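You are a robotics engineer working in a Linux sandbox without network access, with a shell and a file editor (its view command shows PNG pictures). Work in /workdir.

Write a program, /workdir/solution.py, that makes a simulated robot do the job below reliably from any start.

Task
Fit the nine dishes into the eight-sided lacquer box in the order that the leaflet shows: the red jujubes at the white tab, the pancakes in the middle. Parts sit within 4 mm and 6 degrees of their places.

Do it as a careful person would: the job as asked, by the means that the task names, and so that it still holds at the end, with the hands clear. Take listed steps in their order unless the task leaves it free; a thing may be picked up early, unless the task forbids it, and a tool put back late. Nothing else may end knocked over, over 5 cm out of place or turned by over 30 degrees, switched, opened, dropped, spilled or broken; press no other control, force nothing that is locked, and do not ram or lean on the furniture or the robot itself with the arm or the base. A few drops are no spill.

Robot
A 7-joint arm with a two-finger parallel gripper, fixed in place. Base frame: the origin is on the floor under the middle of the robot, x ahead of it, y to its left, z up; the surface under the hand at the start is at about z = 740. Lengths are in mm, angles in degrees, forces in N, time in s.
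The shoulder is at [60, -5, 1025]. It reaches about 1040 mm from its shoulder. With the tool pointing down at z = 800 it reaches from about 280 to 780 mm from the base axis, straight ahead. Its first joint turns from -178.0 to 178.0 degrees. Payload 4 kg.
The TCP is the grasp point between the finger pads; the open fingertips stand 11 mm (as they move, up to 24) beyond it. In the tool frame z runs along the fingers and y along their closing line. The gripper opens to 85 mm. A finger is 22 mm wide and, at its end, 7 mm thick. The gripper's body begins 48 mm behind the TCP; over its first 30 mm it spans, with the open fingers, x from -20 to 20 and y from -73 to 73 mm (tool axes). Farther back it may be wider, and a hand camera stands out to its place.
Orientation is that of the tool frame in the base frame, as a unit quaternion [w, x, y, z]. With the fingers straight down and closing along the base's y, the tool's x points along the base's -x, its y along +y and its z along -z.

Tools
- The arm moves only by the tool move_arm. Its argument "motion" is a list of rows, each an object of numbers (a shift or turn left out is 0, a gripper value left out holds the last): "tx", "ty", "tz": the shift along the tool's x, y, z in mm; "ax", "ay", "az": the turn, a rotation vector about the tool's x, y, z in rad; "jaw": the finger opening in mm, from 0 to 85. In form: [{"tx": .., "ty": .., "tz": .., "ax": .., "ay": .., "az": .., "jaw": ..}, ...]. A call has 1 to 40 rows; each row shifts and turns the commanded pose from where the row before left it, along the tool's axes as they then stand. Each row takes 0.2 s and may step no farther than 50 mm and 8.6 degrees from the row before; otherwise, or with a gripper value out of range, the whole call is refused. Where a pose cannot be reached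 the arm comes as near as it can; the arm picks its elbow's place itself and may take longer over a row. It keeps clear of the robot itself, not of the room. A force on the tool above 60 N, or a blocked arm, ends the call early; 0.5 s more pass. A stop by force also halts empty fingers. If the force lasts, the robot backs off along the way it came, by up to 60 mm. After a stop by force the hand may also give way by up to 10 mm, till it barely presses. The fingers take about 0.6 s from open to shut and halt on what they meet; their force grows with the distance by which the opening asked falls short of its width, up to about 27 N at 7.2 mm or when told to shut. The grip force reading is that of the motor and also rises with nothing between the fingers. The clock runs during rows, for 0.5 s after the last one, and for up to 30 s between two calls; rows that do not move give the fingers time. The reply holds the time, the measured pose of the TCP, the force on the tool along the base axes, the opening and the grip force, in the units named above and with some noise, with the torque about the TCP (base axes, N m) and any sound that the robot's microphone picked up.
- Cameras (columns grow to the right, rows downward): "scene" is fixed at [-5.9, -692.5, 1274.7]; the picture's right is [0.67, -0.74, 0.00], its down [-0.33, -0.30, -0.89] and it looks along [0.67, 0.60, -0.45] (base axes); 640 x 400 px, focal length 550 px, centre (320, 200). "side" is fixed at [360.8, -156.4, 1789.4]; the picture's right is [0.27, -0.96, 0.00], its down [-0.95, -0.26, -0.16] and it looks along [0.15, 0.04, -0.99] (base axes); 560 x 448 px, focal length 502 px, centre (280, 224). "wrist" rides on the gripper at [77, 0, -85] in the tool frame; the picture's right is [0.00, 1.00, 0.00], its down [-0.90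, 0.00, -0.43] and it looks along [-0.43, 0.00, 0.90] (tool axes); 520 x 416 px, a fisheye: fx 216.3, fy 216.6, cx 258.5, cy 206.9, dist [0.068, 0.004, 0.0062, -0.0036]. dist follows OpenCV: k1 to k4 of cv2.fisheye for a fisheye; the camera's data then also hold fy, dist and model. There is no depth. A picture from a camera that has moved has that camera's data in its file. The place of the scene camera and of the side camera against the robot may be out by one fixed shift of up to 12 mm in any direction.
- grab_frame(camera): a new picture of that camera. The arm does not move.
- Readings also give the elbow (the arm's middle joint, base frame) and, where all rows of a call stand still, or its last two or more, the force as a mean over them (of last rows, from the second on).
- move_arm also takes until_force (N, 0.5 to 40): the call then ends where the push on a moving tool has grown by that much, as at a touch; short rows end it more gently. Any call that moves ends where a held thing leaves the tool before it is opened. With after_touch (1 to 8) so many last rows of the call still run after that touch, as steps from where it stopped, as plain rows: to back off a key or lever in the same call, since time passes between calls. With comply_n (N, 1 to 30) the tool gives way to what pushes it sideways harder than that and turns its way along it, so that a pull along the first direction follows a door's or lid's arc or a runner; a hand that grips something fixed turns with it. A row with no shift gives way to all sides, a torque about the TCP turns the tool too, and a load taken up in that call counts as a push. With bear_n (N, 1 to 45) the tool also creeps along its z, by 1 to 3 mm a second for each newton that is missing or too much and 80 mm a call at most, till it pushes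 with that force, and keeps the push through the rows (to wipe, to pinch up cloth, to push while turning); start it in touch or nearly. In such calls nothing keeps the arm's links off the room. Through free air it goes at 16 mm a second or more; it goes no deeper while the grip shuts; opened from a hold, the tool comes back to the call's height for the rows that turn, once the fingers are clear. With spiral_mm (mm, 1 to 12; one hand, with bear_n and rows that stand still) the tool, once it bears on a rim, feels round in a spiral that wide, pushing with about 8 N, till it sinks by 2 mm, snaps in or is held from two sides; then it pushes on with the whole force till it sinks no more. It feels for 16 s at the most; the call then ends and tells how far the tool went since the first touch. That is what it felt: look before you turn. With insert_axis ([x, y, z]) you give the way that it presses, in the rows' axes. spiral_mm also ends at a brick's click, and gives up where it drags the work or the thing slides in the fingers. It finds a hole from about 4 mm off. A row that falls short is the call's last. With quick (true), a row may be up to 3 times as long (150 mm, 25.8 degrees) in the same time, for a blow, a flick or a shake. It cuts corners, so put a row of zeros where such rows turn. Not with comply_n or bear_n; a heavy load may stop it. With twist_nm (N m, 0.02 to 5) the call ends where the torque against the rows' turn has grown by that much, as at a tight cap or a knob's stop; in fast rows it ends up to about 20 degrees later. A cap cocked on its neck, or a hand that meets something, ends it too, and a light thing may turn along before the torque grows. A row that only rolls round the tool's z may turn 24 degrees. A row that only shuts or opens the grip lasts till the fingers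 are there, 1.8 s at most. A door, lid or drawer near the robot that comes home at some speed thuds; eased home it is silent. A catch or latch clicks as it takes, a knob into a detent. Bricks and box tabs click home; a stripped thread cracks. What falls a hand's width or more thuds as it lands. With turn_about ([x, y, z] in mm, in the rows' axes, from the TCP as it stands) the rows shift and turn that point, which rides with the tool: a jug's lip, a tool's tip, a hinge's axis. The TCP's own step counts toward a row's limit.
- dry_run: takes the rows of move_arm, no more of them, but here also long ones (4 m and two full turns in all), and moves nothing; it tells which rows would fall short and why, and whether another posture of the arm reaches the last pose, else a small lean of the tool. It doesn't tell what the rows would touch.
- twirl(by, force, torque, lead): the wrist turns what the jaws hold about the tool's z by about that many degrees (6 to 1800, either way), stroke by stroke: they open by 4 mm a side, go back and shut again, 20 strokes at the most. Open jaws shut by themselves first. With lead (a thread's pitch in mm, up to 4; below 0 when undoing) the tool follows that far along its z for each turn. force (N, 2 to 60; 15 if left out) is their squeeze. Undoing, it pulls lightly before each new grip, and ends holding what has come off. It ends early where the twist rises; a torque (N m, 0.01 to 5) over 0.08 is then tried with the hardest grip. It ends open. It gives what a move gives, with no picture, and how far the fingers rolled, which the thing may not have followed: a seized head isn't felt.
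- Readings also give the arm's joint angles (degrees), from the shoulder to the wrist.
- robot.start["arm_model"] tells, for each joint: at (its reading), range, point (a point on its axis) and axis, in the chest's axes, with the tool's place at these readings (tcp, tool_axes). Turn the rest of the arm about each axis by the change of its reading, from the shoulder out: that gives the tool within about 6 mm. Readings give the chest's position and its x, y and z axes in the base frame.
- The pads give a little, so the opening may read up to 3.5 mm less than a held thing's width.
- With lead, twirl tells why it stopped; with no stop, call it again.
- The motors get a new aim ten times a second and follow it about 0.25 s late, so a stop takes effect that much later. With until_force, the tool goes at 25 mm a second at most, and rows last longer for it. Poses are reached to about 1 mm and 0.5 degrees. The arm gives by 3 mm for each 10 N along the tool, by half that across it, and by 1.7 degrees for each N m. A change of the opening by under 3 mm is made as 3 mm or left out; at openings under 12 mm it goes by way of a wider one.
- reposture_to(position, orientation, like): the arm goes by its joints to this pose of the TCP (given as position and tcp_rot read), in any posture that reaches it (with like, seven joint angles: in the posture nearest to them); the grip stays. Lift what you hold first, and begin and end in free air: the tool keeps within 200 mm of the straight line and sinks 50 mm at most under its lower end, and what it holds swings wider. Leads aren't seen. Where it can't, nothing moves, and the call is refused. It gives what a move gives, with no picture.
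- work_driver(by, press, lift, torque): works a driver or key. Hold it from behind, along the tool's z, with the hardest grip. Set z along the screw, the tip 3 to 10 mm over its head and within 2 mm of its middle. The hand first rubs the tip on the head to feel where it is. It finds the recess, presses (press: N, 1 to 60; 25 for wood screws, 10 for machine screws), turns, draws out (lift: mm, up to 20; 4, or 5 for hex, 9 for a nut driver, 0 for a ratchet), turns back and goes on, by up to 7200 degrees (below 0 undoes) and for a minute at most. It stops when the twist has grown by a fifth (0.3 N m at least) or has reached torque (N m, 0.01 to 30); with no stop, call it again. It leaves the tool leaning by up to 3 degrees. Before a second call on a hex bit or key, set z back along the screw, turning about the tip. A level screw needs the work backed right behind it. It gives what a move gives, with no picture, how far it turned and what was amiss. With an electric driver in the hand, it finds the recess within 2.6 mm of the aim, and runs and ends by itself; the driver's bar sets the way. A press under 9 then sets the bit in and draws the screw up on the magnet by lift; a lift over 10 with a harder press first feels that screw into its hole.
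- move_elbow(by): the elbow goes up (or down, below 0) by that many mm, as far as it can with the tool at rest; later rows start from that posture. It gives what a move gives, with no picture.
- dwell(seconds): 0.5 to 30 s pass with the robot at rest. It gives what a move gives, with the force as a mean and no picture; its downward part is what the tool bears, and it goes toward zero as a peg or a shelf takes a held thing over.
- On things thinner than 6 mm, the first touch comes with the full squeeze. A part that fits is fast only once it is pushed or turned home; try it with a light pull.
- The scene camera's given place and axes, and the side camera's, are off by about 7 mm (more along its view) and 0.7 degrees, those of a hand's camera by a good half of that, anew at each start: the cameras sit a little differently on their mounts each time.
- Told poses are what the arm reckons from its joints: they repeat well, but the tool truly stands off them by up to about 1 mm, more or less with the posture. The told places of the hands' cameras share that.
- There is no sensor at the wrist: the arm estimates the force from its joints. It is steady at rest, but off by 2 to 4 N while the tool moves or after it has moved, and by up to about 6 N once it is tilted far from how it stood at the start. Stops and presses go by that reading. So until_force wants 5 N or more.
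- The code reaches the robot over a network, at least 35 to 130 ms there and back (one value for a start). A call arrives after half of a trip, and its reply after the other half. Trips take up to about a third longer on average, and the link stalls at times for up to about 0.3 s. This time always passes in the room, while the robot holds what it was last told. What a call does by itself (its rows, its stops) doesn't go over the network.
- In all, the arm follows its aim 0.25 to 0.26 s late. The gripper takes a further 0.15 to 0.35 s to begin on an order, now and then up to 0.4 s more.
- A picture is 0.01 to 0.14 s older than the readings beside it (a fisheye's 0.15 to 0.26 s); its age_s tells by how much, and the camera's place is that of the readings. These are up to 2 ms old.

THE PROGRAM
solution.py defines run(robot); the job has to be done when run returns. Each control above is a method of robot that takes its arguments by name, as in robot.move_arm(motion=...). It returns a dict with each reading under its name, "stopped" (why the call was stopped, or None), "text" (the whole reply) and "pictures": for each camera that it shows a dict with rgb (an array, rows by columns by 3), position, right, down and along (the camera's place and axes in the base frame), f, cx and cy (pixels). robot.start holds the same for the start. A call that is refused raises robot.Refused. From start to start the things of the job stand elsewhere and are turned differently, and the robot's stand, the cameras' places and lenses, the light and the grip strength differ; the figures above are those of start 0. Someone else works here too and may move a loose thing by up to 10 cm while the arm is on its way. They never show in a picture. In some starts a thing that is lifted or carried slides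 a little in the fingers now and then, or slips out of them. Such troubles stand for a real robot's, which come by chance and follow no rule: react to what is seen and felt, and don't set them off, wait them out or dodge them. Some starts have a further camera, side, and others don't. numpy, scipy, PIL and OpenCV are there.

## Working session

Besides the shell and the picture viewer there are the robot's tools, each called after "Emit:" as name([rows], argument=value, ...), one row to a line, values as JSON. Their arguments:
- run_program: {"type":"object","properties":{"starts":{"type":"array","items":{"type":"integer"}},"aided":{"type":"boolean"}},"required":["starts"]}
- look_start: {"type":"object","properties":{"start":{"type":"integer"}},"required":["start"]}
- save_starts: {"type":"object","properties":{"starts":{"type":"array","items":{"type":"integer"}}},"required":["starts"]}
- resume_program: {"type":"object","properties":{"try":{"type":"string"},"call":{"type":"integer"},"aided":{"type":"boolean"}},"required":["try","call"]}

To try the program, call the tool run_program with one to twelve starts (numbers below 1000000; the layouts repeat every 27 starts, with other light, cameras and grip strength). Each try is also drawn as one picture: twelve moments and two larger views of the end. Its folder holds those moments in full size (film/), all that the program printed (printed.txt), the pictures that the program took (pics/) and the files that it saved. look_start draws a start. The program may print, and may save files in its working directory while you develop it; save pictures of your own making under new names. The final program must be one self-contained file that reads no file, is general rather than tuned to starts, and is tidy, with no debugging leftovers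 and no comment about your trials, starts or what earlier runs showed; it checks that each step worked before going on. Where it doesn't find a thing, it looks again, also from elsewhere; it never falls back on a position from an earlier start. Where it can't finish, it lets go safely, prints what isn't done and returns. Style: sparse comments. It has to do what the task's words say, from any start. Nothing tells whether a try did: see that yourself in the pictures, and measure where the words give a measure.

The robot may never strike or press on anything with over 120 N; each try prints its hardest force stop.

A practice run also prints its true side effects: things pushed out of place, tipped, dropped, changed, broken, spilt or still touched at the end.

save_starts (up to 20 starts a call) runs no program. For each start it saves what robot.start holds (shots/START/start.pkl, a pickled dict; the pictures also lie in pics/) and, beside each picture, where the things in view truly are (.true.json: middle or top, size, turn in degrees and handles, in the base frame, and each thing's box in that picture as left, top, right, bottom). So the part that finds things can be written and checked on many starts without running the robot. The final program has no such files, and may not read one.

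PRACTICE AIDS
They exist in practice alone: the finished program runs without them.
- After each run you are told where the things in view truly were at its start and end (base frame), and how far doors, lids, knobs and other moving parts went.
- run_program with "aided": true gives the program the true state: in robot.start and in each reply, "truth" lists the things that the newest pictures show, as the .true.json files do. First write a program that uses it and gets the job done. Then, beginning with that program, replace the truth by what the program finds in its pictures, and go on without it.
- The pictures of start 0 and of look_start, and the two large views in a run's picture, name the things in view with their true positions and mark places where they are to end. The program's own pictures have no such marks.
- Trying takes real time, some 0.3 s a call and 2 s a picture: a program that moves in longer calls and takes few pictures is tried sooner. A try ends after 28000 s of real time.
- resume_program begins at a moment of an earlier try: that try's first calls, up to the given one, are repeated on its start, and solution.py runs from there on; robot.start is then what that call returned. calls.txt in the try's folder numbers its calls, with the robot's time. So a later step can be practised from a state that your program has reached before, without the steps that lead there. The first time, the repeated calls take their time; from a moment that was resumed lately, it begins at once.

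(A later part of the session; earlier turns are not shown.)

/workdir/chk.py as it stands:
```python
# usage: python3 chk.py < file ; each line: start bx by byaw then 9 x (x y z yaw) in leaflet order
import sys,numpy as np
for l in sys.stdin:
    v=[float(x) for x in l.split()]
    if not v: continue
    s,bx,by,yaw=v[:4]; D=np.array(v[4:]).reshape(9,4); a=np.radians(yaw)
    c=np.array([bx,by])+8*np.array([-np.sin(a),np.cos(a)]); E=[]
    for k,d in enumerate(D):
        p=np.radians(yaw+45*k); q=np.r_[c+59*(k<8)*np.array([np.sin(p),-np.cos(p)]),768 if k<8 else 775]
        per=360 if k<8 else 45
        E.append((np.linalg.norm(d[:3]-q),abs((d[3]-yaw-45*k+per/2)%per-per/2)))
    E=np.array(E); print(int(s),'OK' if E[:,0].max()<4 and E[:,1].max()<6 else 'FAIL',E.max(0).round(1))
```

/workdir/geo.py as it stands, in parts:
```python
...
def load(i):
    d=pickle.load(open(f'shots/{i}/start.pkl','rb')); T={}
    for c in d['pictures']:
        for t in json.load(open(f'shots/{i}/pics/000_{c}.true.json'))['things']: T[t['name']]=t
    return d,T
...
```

Emit:
run_program(starts=[299,301,310,312,320,323,327,329,333,338,343,348])

```text
start 299: the program ran to its end; ended at 442 s after 291 calls; force stops 0; side effects: none; picture: runs/040_start299/film.png
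truly, at the start (base frame, mm): eight-sided lacquer box middle [447.0, -510.0, 753.0], turned -140.0 degrees; jujube dish middle [333.0, -709.0, 760.0], turned 135.0 degrees; chestnut dish middle [621.0, -410.0, 760.0], turned -168.0 degrees; sesame sweet dish middle [523.0, -316.0, 760.0], turned -53.0 degrees; pine nut dish middle [240.0, -578.0, 760.0], turned 15.0 degrees; ginkgo nut dish middle [740.0, -343.0, 760.0], turned 168.0 degrees; persimmon dish middle [102.0, -676.0, 760.0], turned -155.0 degrees; walnut dish middle [194.0, -807.0, 760.0], turned -130.0 degrees; rice puff dish middle [602.0, -232.0, 760.0], turned 37.0 degrees; pancake dish middle [217.0, -692.0, 767.0], turned -135.0 degrees; cream feast tray middle [612.0, -321.0, 746.0], turned -133.0 degrees
truly, at the end (base frame, mm): eight-sided lacquer box middle [448.0, -511.0, 753.0], turned -140.0 degrees; jujube dish middle [416.0, -472.0, 768.0], turned -139.0 degrees; chestnut dish middle [395.0, -511.0, 768.0], turned -94.0 degrees; sesame sweet dish middle [408.0, -555.0, 768.0], turned -50.0 degrees; pine nut dish middle [448.0, -576.0, 768.0], turned -5.0 degrees; ginkgo nut dish middle [491.0, -562.0, 768.0], turned 40.0 degrees; persimmon dish middle [512.0, -522.0, 768.0], turned 85.0 degrees; walnut dish middle [499.0, -479.0, 768.0], turned 130.0 degrees; rice puff dish middle [459.0, -458.0, 768.0], turned 175.0 degrees; pancake dish middle [453.0, -517.0, 775.0], turned -94.0 degrees; cream feast tray middle [612.0, -321.0, 746.0], turned -133.0 degrees; platter leaflet middle [622.0, -679.0, 873.0], turned -135.0 degrees; grey feast tray middle [217.0, -692.0, 746.0], turned -145.0 degrees
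pancake: it has been moved
All nine dishes are in the box.

start 301: the program ran to its end; ended at 396 s after 260 calls; force stops 0; side effects: none; picture: runs/040_start301/film.png
truly, at the start (base frame, mm): eight-sided lacquer box middle [518.0, -441.0, 753.0], turned -143.0 degrees; jujube dish middle [390.0, -604.0, 760.0], turned 155.0 degrees; chestnut dish middle [682.0, -333.0, 760.0], turned -170.0 degrees; sesame sweet dish middle [586.0, -237.0, 760.0], turned -55.0 degrees; pine nut dish middle [258.0, -512.0, 760.0], turned 35.0 degrees; ginkgo nut dish middle [768.0, -280.0, 760.0], turned -38.0 degrees; persimmon dish middle [161.0, -652.0, 760.0], turned -135.0 degrees; walnut dish middle [329.0, -709.0, 760.0], turned -127.0 degrees; rice puff dish middle [668.0, -155.0, 760.0], turned 35.0 degrees; pancake dish middle [275.0, -628.0, 767.0], turned -115.0 degrees; cream feast tray middle [675.0, -244.0, 746.0], turned -135.0 degrees; platter leaflet middle [693.0, -608.0, 873.0], turned -135.0 degrees
truly, at the end (base frame, mm): eight-sided lacquer box middle [518.0, -441.0, 753.0], turned -143.0 degrees; jujube dish middle [487.0, -400.0, 768.0], turned -143.0 degrees; chestnut dish middle [464.0, -439.0, 768.0], turned -98.0 degrees; sesame sweet dish middle [476.0, -483.0, 768.0], turned -53.0 degrees; pine nut dish middle [514.0, -506.0, 768.0], turned -8.0 degrees; ginkgo nut dish middle [558.0, -495.0, 768.0], turned 37.0 degrees; persimmon dish middle [582.0, -455.0, 768.0], turned 82.0 degrees; walnut dish middle [570.0, -411.0, 768.0], turned 127.0 degrees; rice puff dish middle [531.0, -388.0, 768.0], turned 172.0 degrees; pancake dish middle [523.0, -447.0, 775.0], turned -98.0 degrees; cream feast tray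 middle [675.0, -244.0, 746.0], turned -135.0 degrees; platter leaflet middle [693.0, -608.0, 873.0], turned -135.0 degrees; grey feast tray middle [275.0, -628.0, 746.0], turned -125.0 degrees
ginkgo nut: it slipped out
All nine dishes are in the box.

start 310: the program ran to its end; ended at 372 s after 255 calls; force stops 0; side effects: none; picture: runs/040_start310/film.png
truly, at the start (base frame, mm): eight-sided lacquer box middle [523.0, -438.0, 753.0], turned -137.0 degrees; jujube dish middle [418.0, -625.0, 760.0], turned 136.0 degrees; chestnut dish middle [682.0, -333.0, 760.0], turned -170.0 degrees; sesame sweet dish middle [586.0, -237.0, 760.0], turned -55.0 degrees; pine nut dish middle [323.0, -496.0, 760.0], turned 16.0 degrees; ginkgo nut dish middle [773.0, -278.0, 760.0], turned -79.0 degrees; persimmon dish middle [186.0, -597.0, 760.0], turned -154.0 degrees; walnut dish middle [270.0, -738.0, 760.0], turned 171.0 degrees; rice puff dish middle [668.0, -155.0, 760.0], turned 35.0 degrees; pancake dish middle [302.0, -611.0, 767.0], turned -134.0 degrees; cream feast tray middle [675.0, -244.0, 746.0], turned -135.0 degrees
truly, at the end (base frame, mm): eight-sided lacquer box middle [526.0, -438.0, 753.0], turned -137.0 degrees; jujube dish middle [491.0, -401.0, 768.0], turned -137.0 degrees; chestnut dish middle [473.0, -441.0, 768.0], turned -92.0 degrees; sesame sweet dish middle [487.0, -484.0, 768.0], turned -47.0 degrees; pine nut dish middle [530.0, -503.0, 768.0], turned -2.0 degrees; ginkgo nut dish middle [572.0, -487.0, 768.0], turned 43.0 degrees; persimmon dish middle [590.0, -446.0, 768.0], turned 88.0 degrees; walnut dish middle [575.0, -404.0, 768.0], turned 133.0 degrees; rice puff dish middle [534.0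, -385.0, 768.0], turned 178.0 degrees; pancake dish middle [532.0, -445.0, 775.0], turned -92.0 degrees; cream feast tray middle [675.0, -244.0, 746.0], turned -135.0 degrees; platter leaflet middle [693.0, -608.0, 873.0], turned -135.0 degrees; grey feast tray middle [302.0, -611.0, 746.0], turned -144.0 degrees
All nine dishes are in the box.

start 312: the program ran to its end; ended at 354 s after 244 calls; force stops 0; side effects: none; picture: runs/040_start312/film.png
truly, at the start (base frame, mm): eight-sided lacquer box middle [539.0, -383.0, 753.0], turned -133.0 degrees; jujube dish middle [450.0, -569.0, 760.0], turned 142.0 degrees; chestnut dish middle [718.0, -298.0, 760.0], turned -170.0 degrees; sesame sweet dish middle [622.0, -201.0, 760.0], turned -55.0 degrees; pine nut dish middle [342.0, -450.0, 760.0], turned 22.0 degrees; ginkgo nut dish middle [821.0, -240.0, 760.0], turned 166.0 degrees; persimmon dish middle [216.0, -564.0, 760.0], turned -148.0 degrees; walnut dish middle [313.0, -690.0, 760.0], turned 50.0 degrees; rice puff dish middle [704.0, -119.0, 760.0], turned 35.0 degrees; pancake dish middle [333.0, -567.0, 767.0], turned -128.0 degrees; grey feast tray middle [333.0, -567.0, 746.0], turned -138.0 degrees
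truly, at the end (base frame, mm): eight-sided lacquer box middle [539.0, -383.0, 753.0], turned -133.0 degrees; jujube dish middle [502.0, -348.0, 768.0], turned -133.0 degrees; chestnut dish middle [486.0, -391.0, 768.0], turned -88.0 degrees; sesame sweet dish middle [505.0, -432.0, 768.0], turned -44.0 degrees; pine nut dish middle [547.0, -448.0, 768.0], turned 2.0 degrees; ginkgo nut dish middle [588.0, -430.0, 768.0], turned 47.0 degrees; persimmon dish middle [605.0, -388.0, 768.0], turned 92.0 degrees; walnut dish middle [587.0, -346.0, 768.0], turned 137.0 degrees; rice puff dish middle [543.0, -329.0, 768.0], turned -178.0 degrees; pancake dish middle [545.0, -389.0, 775.0], turned -88.0 degrees; cream feast tray middle [711.0, -208.0, 746.0], turned -135.0 degrees; platter leaflet middle [704.0, -587.0, 873.0], turned -138.0 degrees; grey feast tray middle [333.0, -567.0, 746.0], turned -138.0 degrees
All nine dishes are in the box.

start 320: the program ran to its end; ended at 406 s after 262 calls; force stops 0; side effects: none; picture: runs/040_start320/film.png
truly, at the start (base frame, mm): eight-sided lacquer box middle [421.0, -495.0, 753.0], turned -136.0 degrees; jujube dish middle [325.0, -668.0, 760.0], turned 155.0 degrees; chestnut dish middle [612.0, -404.0, 760.0], turned -170.0 degrees; sesame sweet dish middle [516.0, -307.0, 760.0], turned -55.0 degrees; pine nut dish middle [194.0, -577.0, 760.0], turned 35.0 degrees; ginkgo nut dish middle [694.0, -322.0, 760.0], turned -115.0 degrees; persimmon dish middle [97.0, -716.0, 760.0], turned -135.0 degrees; walnut dish middle [240.0, -794.0, 760.0], turned -133.0 degrees; rice puff dish middle [598.0, -225.0, 760.0], turned 35.0 degrees; pancake dish middle [211.0, -692.0, 767.0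], turned -115.0 degrees
truly, at the end (base frame, mm): eight-sided lacquer box middle [422.0, -496.0, 753.0], turned -136.0 degrees; jujube dish middle [386.0, -459.0, 768.0], turned -136.0 degrees; chestnut dish middle [368.0, -500.0, 768.0], turned -91.0 degrees; sesame sweet dish middle [384.0, -543.0, 768.0], turned -46.0 degrees; pine nut dish middle [426.0, -561.0, 768.0], turned -1.0 degrees; ginkgo nut dish middle [468.0, -544.0, 768.0], turned 44.0 degrees; persimmon dish middle [487.0, -503.0, 768.0], turned 89.0 degrees; walnut dish middle [470.0, -460.0, 768.0], turned 134.0 degrees; rice puff dish middle [429.0, -442.0, 768.0], turned 179.0 degrees; pancake dish middle [427.0, -501.0, 775.0], turned -91.0 degrees; cream feast tray middle [605.0, -315.0, 746.0], turned -135.0 degrees; platter leaflet middle [622.0, -678.0, 873.0], turned -135.0 degrees; grey feast tray middle [211.0, -692.0, 746.0], turned -125.0 degrees
chestnut: it has been moved
All nine dishes are in the box.

start 323: the program ran to its end; ended at 337 s after 231 calls; force stops 0; side effects: none; picture: runs/040_start323/film.png
truly, at the start (base frame, mm): eight-sided lacquer box middle [611.0, -10.0, 753.0], turned -94.0 degrees; jujube dish middle [666.0, -200.0, 760.0], turned -163.0 degrees; chestnut dish middle [670.0, 194.0, 760.0], turned -126.0 degrees; sesame sweet dish middle [534.0, 197.0, 760.0], turned -11.0 degrees; pine nut dish middle [507.0, -219.0, 760.0], turned 77.0 degrees; ginkgo nut dish middle [673.0, 310.0, 760.0], turned -71.0 degrees; persimmon dish middle [528.0, -388.0, 760.0], turned -93.0 degrees; walnut dish middle [694.0, -385.0, 760.0], turned -91.0 degrees; rice puff dish middle [537.0, 313.0, 760.0], turned 79.0 degrees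; pancake dish middle [597.0, -294.0, 767.0], turned -73.0 degrees; grey feast tray middle [597.0, -294.0, 746.0], turned -83.0 degrees
truly, at the end (base frame, mm): eight-sided lacquer box middle [611.0, -10.0, 753.0], turned -94.0 degrees; jujube dish middle [560.0, -6.0, 768.0], turned -94.0 degrees; chestnut dish middle [574.0, -47.0, 768.0], turned -49.0 degrees; sesame sweet dish middle [616.0, -69.0, 768.0], turned -4.0 degrees; pine nut dish middle [659.0, -54.0, 768.0], turned 42.0 degrees; ginkgo nut dish middle [679.0, -13.0, 768.0], turned 86.0 degrees; persimmon dish middle [664.0, 29.0, 768.0], turned 131.0 degrees; walnut dish middle [623.0, 49.0, 768.0], turned 176.0 degrees; rice puff dish middle [581.0, 35.0, 768.0], turned -138.0 degrees; pancake dish middle [620.0, -10.0, 775.0], turned -49.0 degrees; cream feast tray middle [603.0, 253.0, 746.0], turned -91.0 degrees; platter leaflet middle [870.0, 10.0, 873.0], turned -90.0 degrees; grey feast tray middle [597.0, -294.0, 746.0], turned -83.0 degrees
All nine dishes are in the box.

start 327: the program ran to its end; ended at 500 s after 308 calls; force stops 0; side effects: none; picture: runs/040_start327/film.png
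truly, at the start (base frame, mm): eight-sided lacquer box middle [629.0, 113.0, 753.0], turned -88.0 degrees; jujube dish middle [681.0, -64.0, 760.0], turned -168.0 degrees; chestnut dish middle [668.0, 297.0, 760.0], turned -125.0 degrees; sesame sweet dish middle [532.0, 297.0, 760.0], turned -10.0 degrees; pine nut dish middle [521.0, -70.0, 760.0], turned 72.0 degrees; ginkgo nut dish middle [683.0, 417.0, 760.0], turned -150.0 degrees; persimmon dish middle [528.0, -240.0, 760.0], turned -98.0 degrees; walnut dish middle [714.0, -258.0, 760.0], turned -107.0 degrees; rice puff dish middle [532.0, 413.0, 760.0], turned 80.0 degrees; pancake dish middle [605.0, -152.0, 767.0], turned -78.0 degrees; grey feast tray middle [605.0, -152.0, 746.0], turned -88.0 degrees; cream feast tray middle [600.0, 355.0, 746.0], turned -90.0 degrees; platter leaflet middle [871.0, 78.0, 873.0], turned -91.0 degrees
truly, at the end (base frame, mm): eight-sided lacquer box middle [629.0, 113.0, 753.0], turned -88.0 degrees; jujube dish middle [578.0, 112.0, 768.0], turned -88.0 degrees; chestnut dish middle [596.0, 71.0, 768.0], turned -43.0 degrees; sesame sweet dish middle [639.0, 54.0, 768.0], turned 2.0 degrees; pine nut dish middle [680.0, 73.0, 768.0], turned 47.0 degrees; ginkgo nut dish middle [696.0, 115.0, 768.0], turned 92.0 degrees; persimmon dish middle [677.0, 157.0, 768.0], turned 137.0 degrees; walnut dish middle [636.0, 173.0, 768.0], turned -178.0 degrees; rice puff dish middle [595.0, 154.0, 768.0], turned -133.0 degrees; pancake dish middle [637.0, 113.0, 775.0], turned -43.0 degrees; cream feast tray middle [600.0, 355.0, 746.0], turned -90.0 degrees; platter leaflet middle [871.0, 78.0, 873.0], turned -91.0 degrees; grey feast tray middle [605.0, -152.0, 746.0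], turned -88.0 degrees
persimmon: the grip missed
persimmon: it slipped out
walnut: the grip missed
All nine dishes are in the box.

start 329: the program ran to its end; ended at 401 s after 266 calls; force stops 0; side effects: none; picture: runs/040_start329/film.png
truly, at the start (base frame, mm): eight-sided lacquer box middle [467.0, -472.0, 753.0], turned -135.0 degrees; jujube dish middle [372.0, -653.0, 760.0], turned 142.0 degrees; chestnut dish middle [647.0, -368.0, 760.0], turned -170.0 degrees; sesame sweet dish middle [551.0, -272.0, 760.0], turned -55.0 degrees; pine nut dish middle [264.0, -535.0, 760.0], turned 22.0 degrees; ginkgo nut dish middle [731.0, -306.0, 760.0], turned 98.0 degrees; persimmon dish middle [138.0, -650.0, 760.0], turned -148.0 degrees; walnut dish middle [224.0, -747.0, 760.0], turned 31.0 degrees; rice puff dish middle [633.0, -190.0, 760.0], turned 35.0 degrees; pancake dish middle [255.0, -652.0, 767.0], turned -128.0 degrees
truly, at the end (base frame, mm): eight-sided lacquer box middle [467.0, -472.0, 753.0], turned -135.0 degrees; jujube dish middle [430.0, -435.0, 768.0], turned -135.0 degrees; chestnut dish middle [413.0, -477.0, 768.0], turned -89.0 degrees; sesame sweet dish middle [431.0, -519.0, 768.0], turned -45.0 degrees; pine nut dish middle [473.0, -537.0, 768.0], turned 0.0 degrees; ginkgo nut dish middle [515.0, -518.0, 768.0], turned 45.0 degrees; persimmon dish middle [532.0, -477.0, 768.0], turned 90.0 degrees; walnut dish middle [514.0, -435.0, 768.0], turned 135.0 degrees; rice puff dish middle [471.0, -418.0, 768.0], turned -180.0 degrees; pancake dish middle [473.0, -478.0, 775.0], turned -90.0 degrees; cream feast tray middle [640.0, -279.0, 746.0], turned -135.0 degrees; platter leaflet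 middle [645.0, -641.0, 873.0], turned -134.0 degrees; grey feast tray middle [255.0, -652.0, 746.0], turned -138.0 degrees
rice puff: it slipped out
All nine dishes are in the box.

start 333: the program ran to its end; ended at 349 s after 230 calls; force stops 0; side effects: none; picture: runs/040_start333/film.png
truly, at the start (base frame, mm): eight-sided lacquer box middle [596.0, 73.0, 753.0], turned -90.0 degrees; jujube dish middle [656.0, -120.0, 760.0], turned -169.0 degrees; chestnut dish middle [668.0, 247.0, 760.0], turned -125.0 degrees; sesame sweet dish middle [532.0, 247.0, 760.0], turned -10.0 degrees; pine nut dish middle [496.0, -123.0, 760.0], turned 71.0 degrees; ginkgo nut dish middle [701.0, 363.0, 760.0], turned -94.0 degrees; persimmon dish middle [500.0, -293.0, 760.0], turned -99.0 degrees; walnut dish middle [674.0, -316.0, 760.0], turned -131.0 degrees; rice puff dish middle [532.0, 363.0, 760.0], turned 80.0 degrees; pancake dish middle [578.0, -207.0, 767.0], turned -79.0 degrees; cream feast tray middle [600.0, 305.0, 746.0], turned -90.0 degrees
truly, at the end (base frame, mm): eight-sided lacquer box middle [596.0, 73.0, 753.0], turned -90.0 degrees; jujube dish middle [544.0, 73.0, 768.0], turned -90.0 degrees; chestnut dish middle [561.0, 31.0, 768.0], turned -45.0 degrees; sesame sweet dish middle [604.0, 13.0, 768.0], turned 0.0 degrees; pine nut dish middle [645.0, 31.0, 768.0], turned 44.0 degrees; ginkgo nut dish middle [663.0, 73.0, 768.0], turned 90.0 degrees; persimmon dish middle [646.0, 114.0, 768.0], turned 135.0 degrees; walnut dish middle [605.0, 132.0, 768.0], turned 180.0 degrees; rice puff dish middle [562.0, 115.0, 768.0], turned -135.0 degrees; pancake dish middle [604.0, 73.0, 775.0], turned -45.0 degrees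; cream feast tray middle [600.0, 305.0, 746.0], turned -90.0 degrees; platter leaflet middle [869.0, 1.0, 873.0], turned -90.0 degrees; grey feast tray middle [578.0, -207.0, 746.0], turned -89.0 degrees
All nine dishes are in the box.

start 338: the program ran to its end; ended at 406 s after 267 calls; force stops 0; side effects: none; picture: runs/040_start338/film.png
truly, at the start (base frame, mm): eight-sided lacquer box middle [406.0, -470.0, 753.0], turned -132.0 degrees; jujube dish middle [331.0, -665.0, 760.0], turned 148.0 degrees; chestnut dish middle [612.0, -404.0, 760.0], turned -170.0 degrees; sesame sweet dish middle [516.0, -307.0, 760.0], turned -55.0 degrees; pine nut dish middle [213.0, -558.0, 760.0], turned 28.0 degrees; ginkgo nut dish middle [718.0, -349.0, 760.0], turned -156.0 degrees; persimmon dish middle [99.0, -684.0, 760.0], turned -142.0 degrees; walnut dish middle [280.0, -753.0, 760.0], turned 43.0 degrees; rice puff dish middle [598.0, -225.0, 760.0], turned 35.0 degrees; pancake dish middle [215.0, -674.0, 767.0], turned -122.0 degrees; cream feast tray middle [605.0, -315.0, 746.0], turned -135.0 degrees
truly, at the end (base frame, mm): eight-sided lacquer box middle [404.0, -470.0, 753.0], turned -132.0 degrees; jujube dish middle [368.0, -436.0, 768.0], turned -132.0 degrees; chestnut dish middle [351.0, -478.0, 768.0], turned -87.0 degrees; sesame sweet dish middle [371.0, -520.0, 768.0], turned -42.0 degrees; pine nut dish middle [413.0, -535.0, 768.0], turned 3.0 degrees; ginkgo nut dish middle [454.0, -515.0, 768.0], turned 48.0 degrees; persimmon dish middle [469.0, -473.0, 768.0], turned 93.0 degrees; walnut dish middle [450.0, -432.0, 768.0], turned 138.0 degrees; rice puff dish middle [408.0, -416.0, 768.0],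 turned -177.0 degrees; pancake dish middle [411.0, -476.0, 775.0], turned -87.0 degrees; cream feast tray middle [605.0, -315.0, 746.0], turned -135.0 degrees; platter leaflet middle [657.0, -639.0, 873.0], turned -136.0 degrees; grey feast tray middle [215.0, -674.0, 746.0], turned -132.0 degrees
chestnut: it slipped out
All nine dishes are in the box.

start 343: the program ran to its end; ended at 340 s after 228 calls; force stops 0; side effects: none; picture: runs/040_start343/film.png
truly, at the start (base frame, mm): eight-sided lacquer box middle [602.0, 10.0, 753.0], turned -89.0 degrees; jujube dish middle [674.0, -187.0, 760.0], turned -168.0 degrees; chestnut dish middle [668.0, 197.0, 760.0], turned -125.0 degrees; sesame sweet dish middle [532.0, 197.0, 760.0], turned -10.0 degrees; pine nut dish middle [514.0, -192.0, 760.0], turned 72.0 degrees; ginkgo nut dish middle [689.0, 338.0, 760.0], turned -70.0 degrees; persimmon dish middle [520.0, -362.0, 760.0], turned -98.0 degrees; walnut dish middle [672.0, -368.0, 760.0], turned -20.0 degrees; rice puff dish middle [532.0, 313.0, 760.0], turned 80.0 degrees; pancake dish middle [597.0, -274.0, 767.0], turned -78.0 degrees; cream feast tray middle [600.0, 255.0, 746.0], turned -90.0 degrees; platter leaflet middle [860.0, -28.0, 873.0], turned -91.0 degrees
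truly, at the end (base frame, mm): eight-sided lacquer box middle [603.0, 9.0, 753.0], turned -89.0 degrees; jujube dish middle [551.0, 9.0, 768.0], turned -89.0 degrees; chestnut dish middle [570.0, -33.0, 768.0], turned -44.0 degrees; sesame sweet dish middle [611.0, -50.0, 768.0], turned 1.0 degrees; pine nut dish middle [654.0, -31.0, 768.0], turned 46.0 degrees; ginkgo nut dish middle [670.0, 11.0, 768.0], turned 91.0 degrees; persimmon dish middle [653.0, 52.0, 768.0], turned 136.0 degrees; walnut dish middle [610.0, 69.0, 768.0], turned -179.0 degrees; rice puff dish middle [568.0, 51.0, 768.0], turned -134.0 degrees; pancake dish middle [611.0, 10.0, 775.0], turned -44.0 degrees; cream feast tray middle [600.0, 255.0, 746.0], turned -90.0 degrees; platter leaflet middle [860.0, -28.0, 873.0], turned -91.0 degrees; grey feast tray middle [597.0, -274.0, 746.0], turned -88.0 degrees
All nine dishes are in the box.

start 348: the program ran to its end; ended at 344 s after 230 calls; force stops 0; side effects: none; picture: runs/040_start348/film.png
truly, at the start (base frame, mm): eight-sided lacquer box middle [639.0, 8.0, 753.0], turned -98.0 degrees; jujube dish middle [653.0, -188.0, 760.0], turned -162.0 degrees; chestnut dish middle [668.0, 197.0, 760.0], turned -125.0 degrees; sesame sweet dish middle [532.0, 197.0, 760.0], turned -10.0 degrees; pine nut dish middle [494.0, -209.0, 760.0], turned 78.0 degrees; ginkgo nut dish middle [670.0, 341.0, 760.0], turned -32.0 degrees; persimmon dish middle [517.0, -378.0, 760.0], turned -92.0 degrees; walnut dish middle [671.0, -291.0, 760.0], turned -96.0 degrees; rice puff dish middle [532.0, 313.0, 760.0], turned 80.0 degrees; pancake dish middle [585.0, -283.0, 767.0], turned -72.0 degrees; grey feast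 tray middle [585.0, -283.0, 746.0], turned -82.0 degrees
truly, at the end (base frame, mm): eight-sided lacquer box middle [639.0, 8.0, 753.0], turned -98.0 degrees; jujube dish middle [588.0, 15.0, 768.0], turned -98.0 degrees; chestnut dish middle [599.0, -30.0, 768.0], turned -53.0 degrees; sesame sweet dish middle [638.0, -52.0, 768.0], turned -8.0 degrees; pine nut dish middle [682.0, -41.0, 768.0], turned 37.0 degrees; ginkgo nut dish middle [705.0, -2.0, 768.0], turned 82.0 degrees; persimmon dish middle [695.0, 42.0, 768.0], turned 127.0 degrees; walnut dish middle [656.0, 65.0, 768.0], turned 172.0 degrees; rice puff dish middle [612.0, 54.0, 768.0], turned -144.0 degrees; pancake dish middle [646.0, 6.0, 775.0], turned -53.0 degrees; cream feast tray middle [600.0, 255.0, 746.0], turned -90.0 degrees; platter leaflet middle [875.0, 24.0, 873.0], turned -90.0 degrees; grey feast tray middle [585.0, -283.0, 746.0], turned -82.0 degrees
All nine dishes are in the box.
```

```bash
cd /workdir && python3 chk.py <<'EOF'
299 448 -511 -140 416 -472 768 -139 395 -511 768 -94 408 -555 768 -50 448 -576 768 -5 491 -562 768 40 512 -522 768 85 499 -479 768 130 459 -458 768 175 453 -517 775 -94
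301 518 -441 -143 487 -400 768 -143 464 -439 768 -98 476 -483 768 -53 514 -506 768 -8 558 -495 768 37 582 -455 768 82 570 -411 768 127 531 -388 768 172 523 -447 775 -98
310 526 -438 -137 491 -401 768 -137 473 -441 768 -92 487 -484 768 -47 530 -503 768 -2 572 -487 768 43 590 -446 768 88 575 -404 768 133 534 -385 768 178 532 -445 775 -92
312 539 -383 -133 502 -348 768 -133 486 -391 768 -88 505 -432 768 -44 547 -448 768 2 588 -430 768 47 605 -388 768 92 587 -346 768 137 543 -329 768 -178 545 -389 775 -88
320 422 -496 -136 386 -459 768 -136 368 -500 768 -91 384 -543 768 -46 426 -561 768 -1 468 -544 768 44 487 -503 768 89 470 -460 768 134 429 -442 768 179 427 -501 775 -91
323 611 -10 -94 560 -6 768 -94 574 -47 768 -49 616 -69 768 -4 659 -54 768 42 679 -13 768 86 664 29 768 131 623 49 768 176 581 35 768 -138 620 -10 775 -49
327 629 113 -88 578 112 768 -88 596 71 768 -43 639 54 768 2 680 73 768 47 696 115 768 92 677 157 768 137 636 173 768 -178 595 154 768 -133 637 113 775 -43
329 467 -472 -135 430 -435 768 -135 413 -477 768 -89 431 -519 768 -45 473 -537 768 0 515 -518 768 45 532 -477 768 90 514 -435 768 135 471 -418 768 -180 473 -478 775 -90
333 596 73 -90 544 73 768 -90 561 31 768 -45 604 13 768 0 645 31 768 44 663 73 768 90 646 114 768 135 605 132 768 180 562 115 768 -135 604 73 775 -45
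338 404 -470 -132 368 -436 768 -132 351 -478 768 -87 371 -520 768 -42 413 -535 768 3 454 -515 768 48 469 -473 768 93 450 -432 768 138 408 -416 768 -177 411 -476 775 -87
343 603 9 -89 551 9 768 -89 570 -33 768 -44 611 -50 768 1 654 -31 768 46 670 11 768 91 653 52 768 136 610 69 768 -179 568 51 768 -134 611 10 775 -44
348 639 8 -98 588 15 768 -98 599 -30 768 -53 638 -52 768 -8 682 -41 768 37 705 -2 768 82 695 42 768 127 656 65 768 172 612 54 768 -144 646 6 775 -53
EOF
python3 - <<'EOF'
import json,glob,numpy as np
np.set_printoptions(precision=0,suppress=True)
for f in sorted(glob.glob('runs/040_start327/pics/*_wrist.json')):
    n=int(f.split('/')[-1][:3])
    if not 135<n<300: continue
    j=json.load(open(f)); y=np.array(j['right']); d=np.array(j['down']); a=np.array(j['along'])
    z=-0.43*d+0.9*a; x=np.cross(y,z); p=np.array(j['position'])-77*x+85*z
    print(n,p,round(np.degrees(np.arctan2(x[1],x[0]))),round(np.degrees(np.arccos(min(1,-z[2]/np.linalg.norm(z))))),end=' | ')
EOF
```

```text
299 OK [1.2 1. ]
301 OK [1. 0.]
310 OK [1.3 0. ]
312 OK [2. 1.]
320 OK [1.1 0. ]
323 OK [2.3 1. ]
327 OK [1.3 0. ]
329 OK [1.8 1. ]
333 OK [1.3 1. ]
338 OK [1.9 0. ]
343 OK [1.3 0. ]
348 OK [1.6 1. ]
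138 [705. 350. 868.] 30 10 | 140 [671. 410. 844.] 30 10 | 142 [676. 412. 808.] 30 10 | 148 [681. 415. 816.] 30 10 | 156 [430. 352. 869.] 30 0 | 158 [395. 412. 843.] 30 0 | 160 [396. 412. 805.] 30 0 | 165 [396. 413. 814.] 30 0 | 167 [696. 115. 835.] -88 1 | 178 [697. 117. 874.] -88 1 | 181 [ 459. -233.  872.] 83 1 | 183 [ 528. -241.  845.] 83 0 | 185 [ 528. -240.  809.] 82 0 | 192 [ 459. -231.  869.] -98 0 | 194 [ 528. -240.  845.] -98 0 | 196 [ 486. -277.  901.] -33 0 | 198 [ 420. -230.  899.] -33 0 | 200 [ 458. -158.  899.] -22 0 | 202 [ 532. -186.  900.] -21 0 | 205 [ 549. -231.  870.] 82 0 | 207 [ 619. -240.  845.] 83 0 | 209 [ 619. -240.  808.] 82 0 | 214 [ 619. -240.  817.] 82 0 | 218 [ 578. -278.  899.] -28 0 | 220 [ 509. -239.  900.] -28 0 | 222 [ 544. -162.  899.] -19 0 | 224 [ 618. -185.  900.] -18 0 | 227 [ 545. -230.  870.] -97 4 | 229 [ 613. -238.  844.] -98 4 | 231 [ 617. -243.  808.] -98 3 | 236 [ 618. -241.  818.] -99 3 | 239 [677. 157. 832.] 137 1 | 249 [676. 158. 873.] 137 2 | 252 [ 661. -315.  870.] -40 0 | 254 [ 706. -261.  847.] -40 0 | 256 [ 708. -264.  812.] -40 0 | 262 [ 663. -317.  875.] 140 0 | 264 [ 707. -263.  848.] 140 0 | 267 [ 668. -303.  900.] -26 0 | 269 [ 598. -265.  899.] -26 1 | 271 [ 631. -186.  900.] -18 0 | 273 [ 707. -207.  900.] -17 0 | 276 [ 609. -193.  869.] 51 0 | 278 [ 662. -237.  844.] 51 0 | 280 [ 662. -237.  808.] 51 0 | 285 [ 662. -237.  816.] 51 0 | 287 [636. 172. 835.] 2 1 | 298 [633. 173. 873.] 2 1 | 
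```

View /workdir/runs/040_start327/film.png

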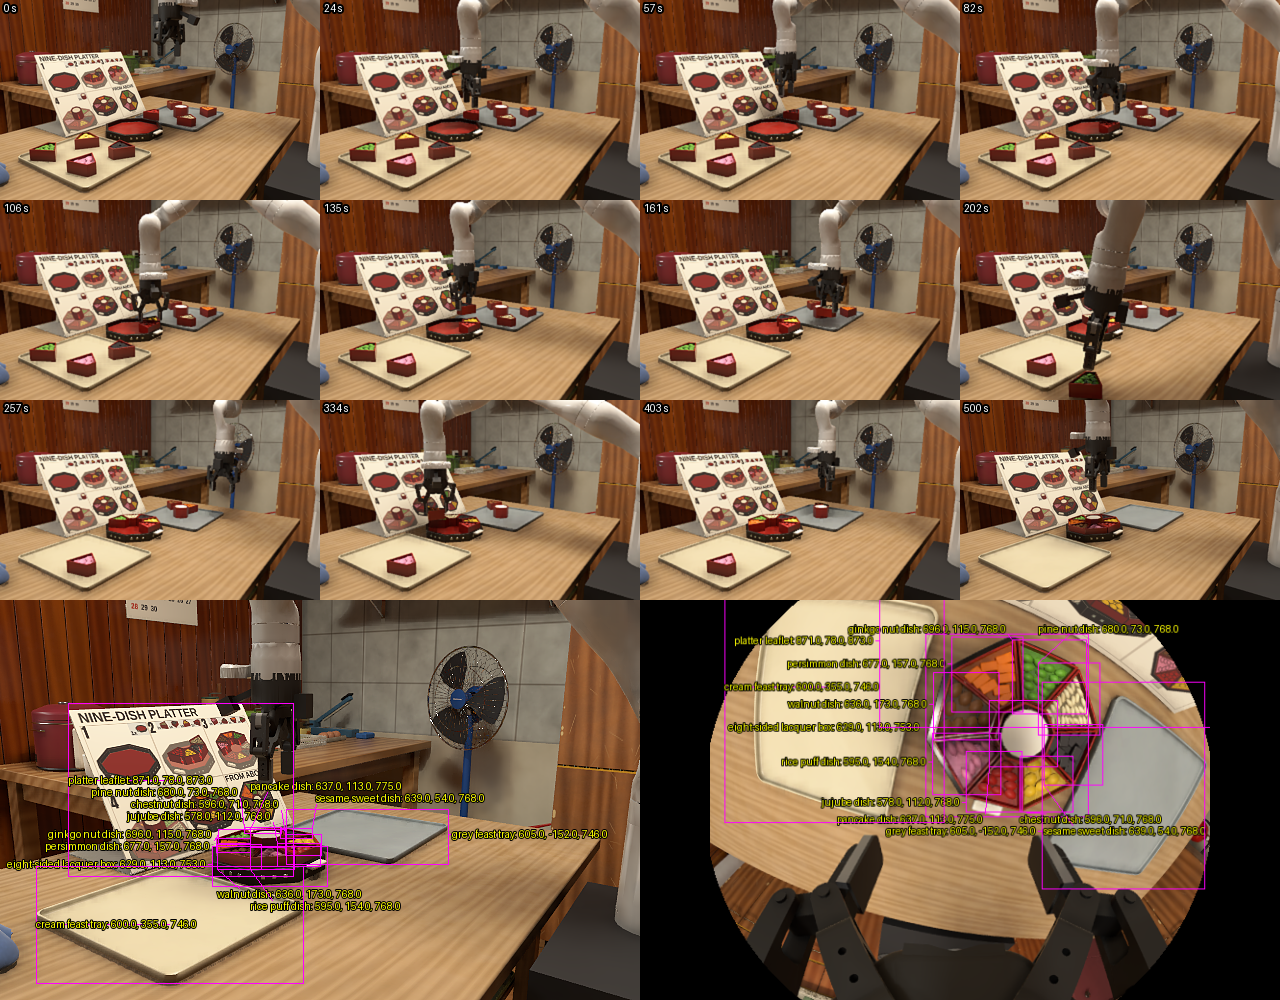

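```bash
cd /workdir && md5sum solution.py && wc -l solution.py && python3 -m py_compile solution.py && grep -nE "truth|open\(|pickle|imwrite|np\.save|np\.load" solution.py; ls runs | tail -15
```

```text
21c7b6b21f877b81e096e6b13e1b983f  solution.py
1216 solution.py
038_start266
038_start269
039_start266
040_start299
040_start301
040_start310
040_start312
040_start320
040_start323
040_start327
040_start329
040_start333
040_start338
040_start343
040_start348
```

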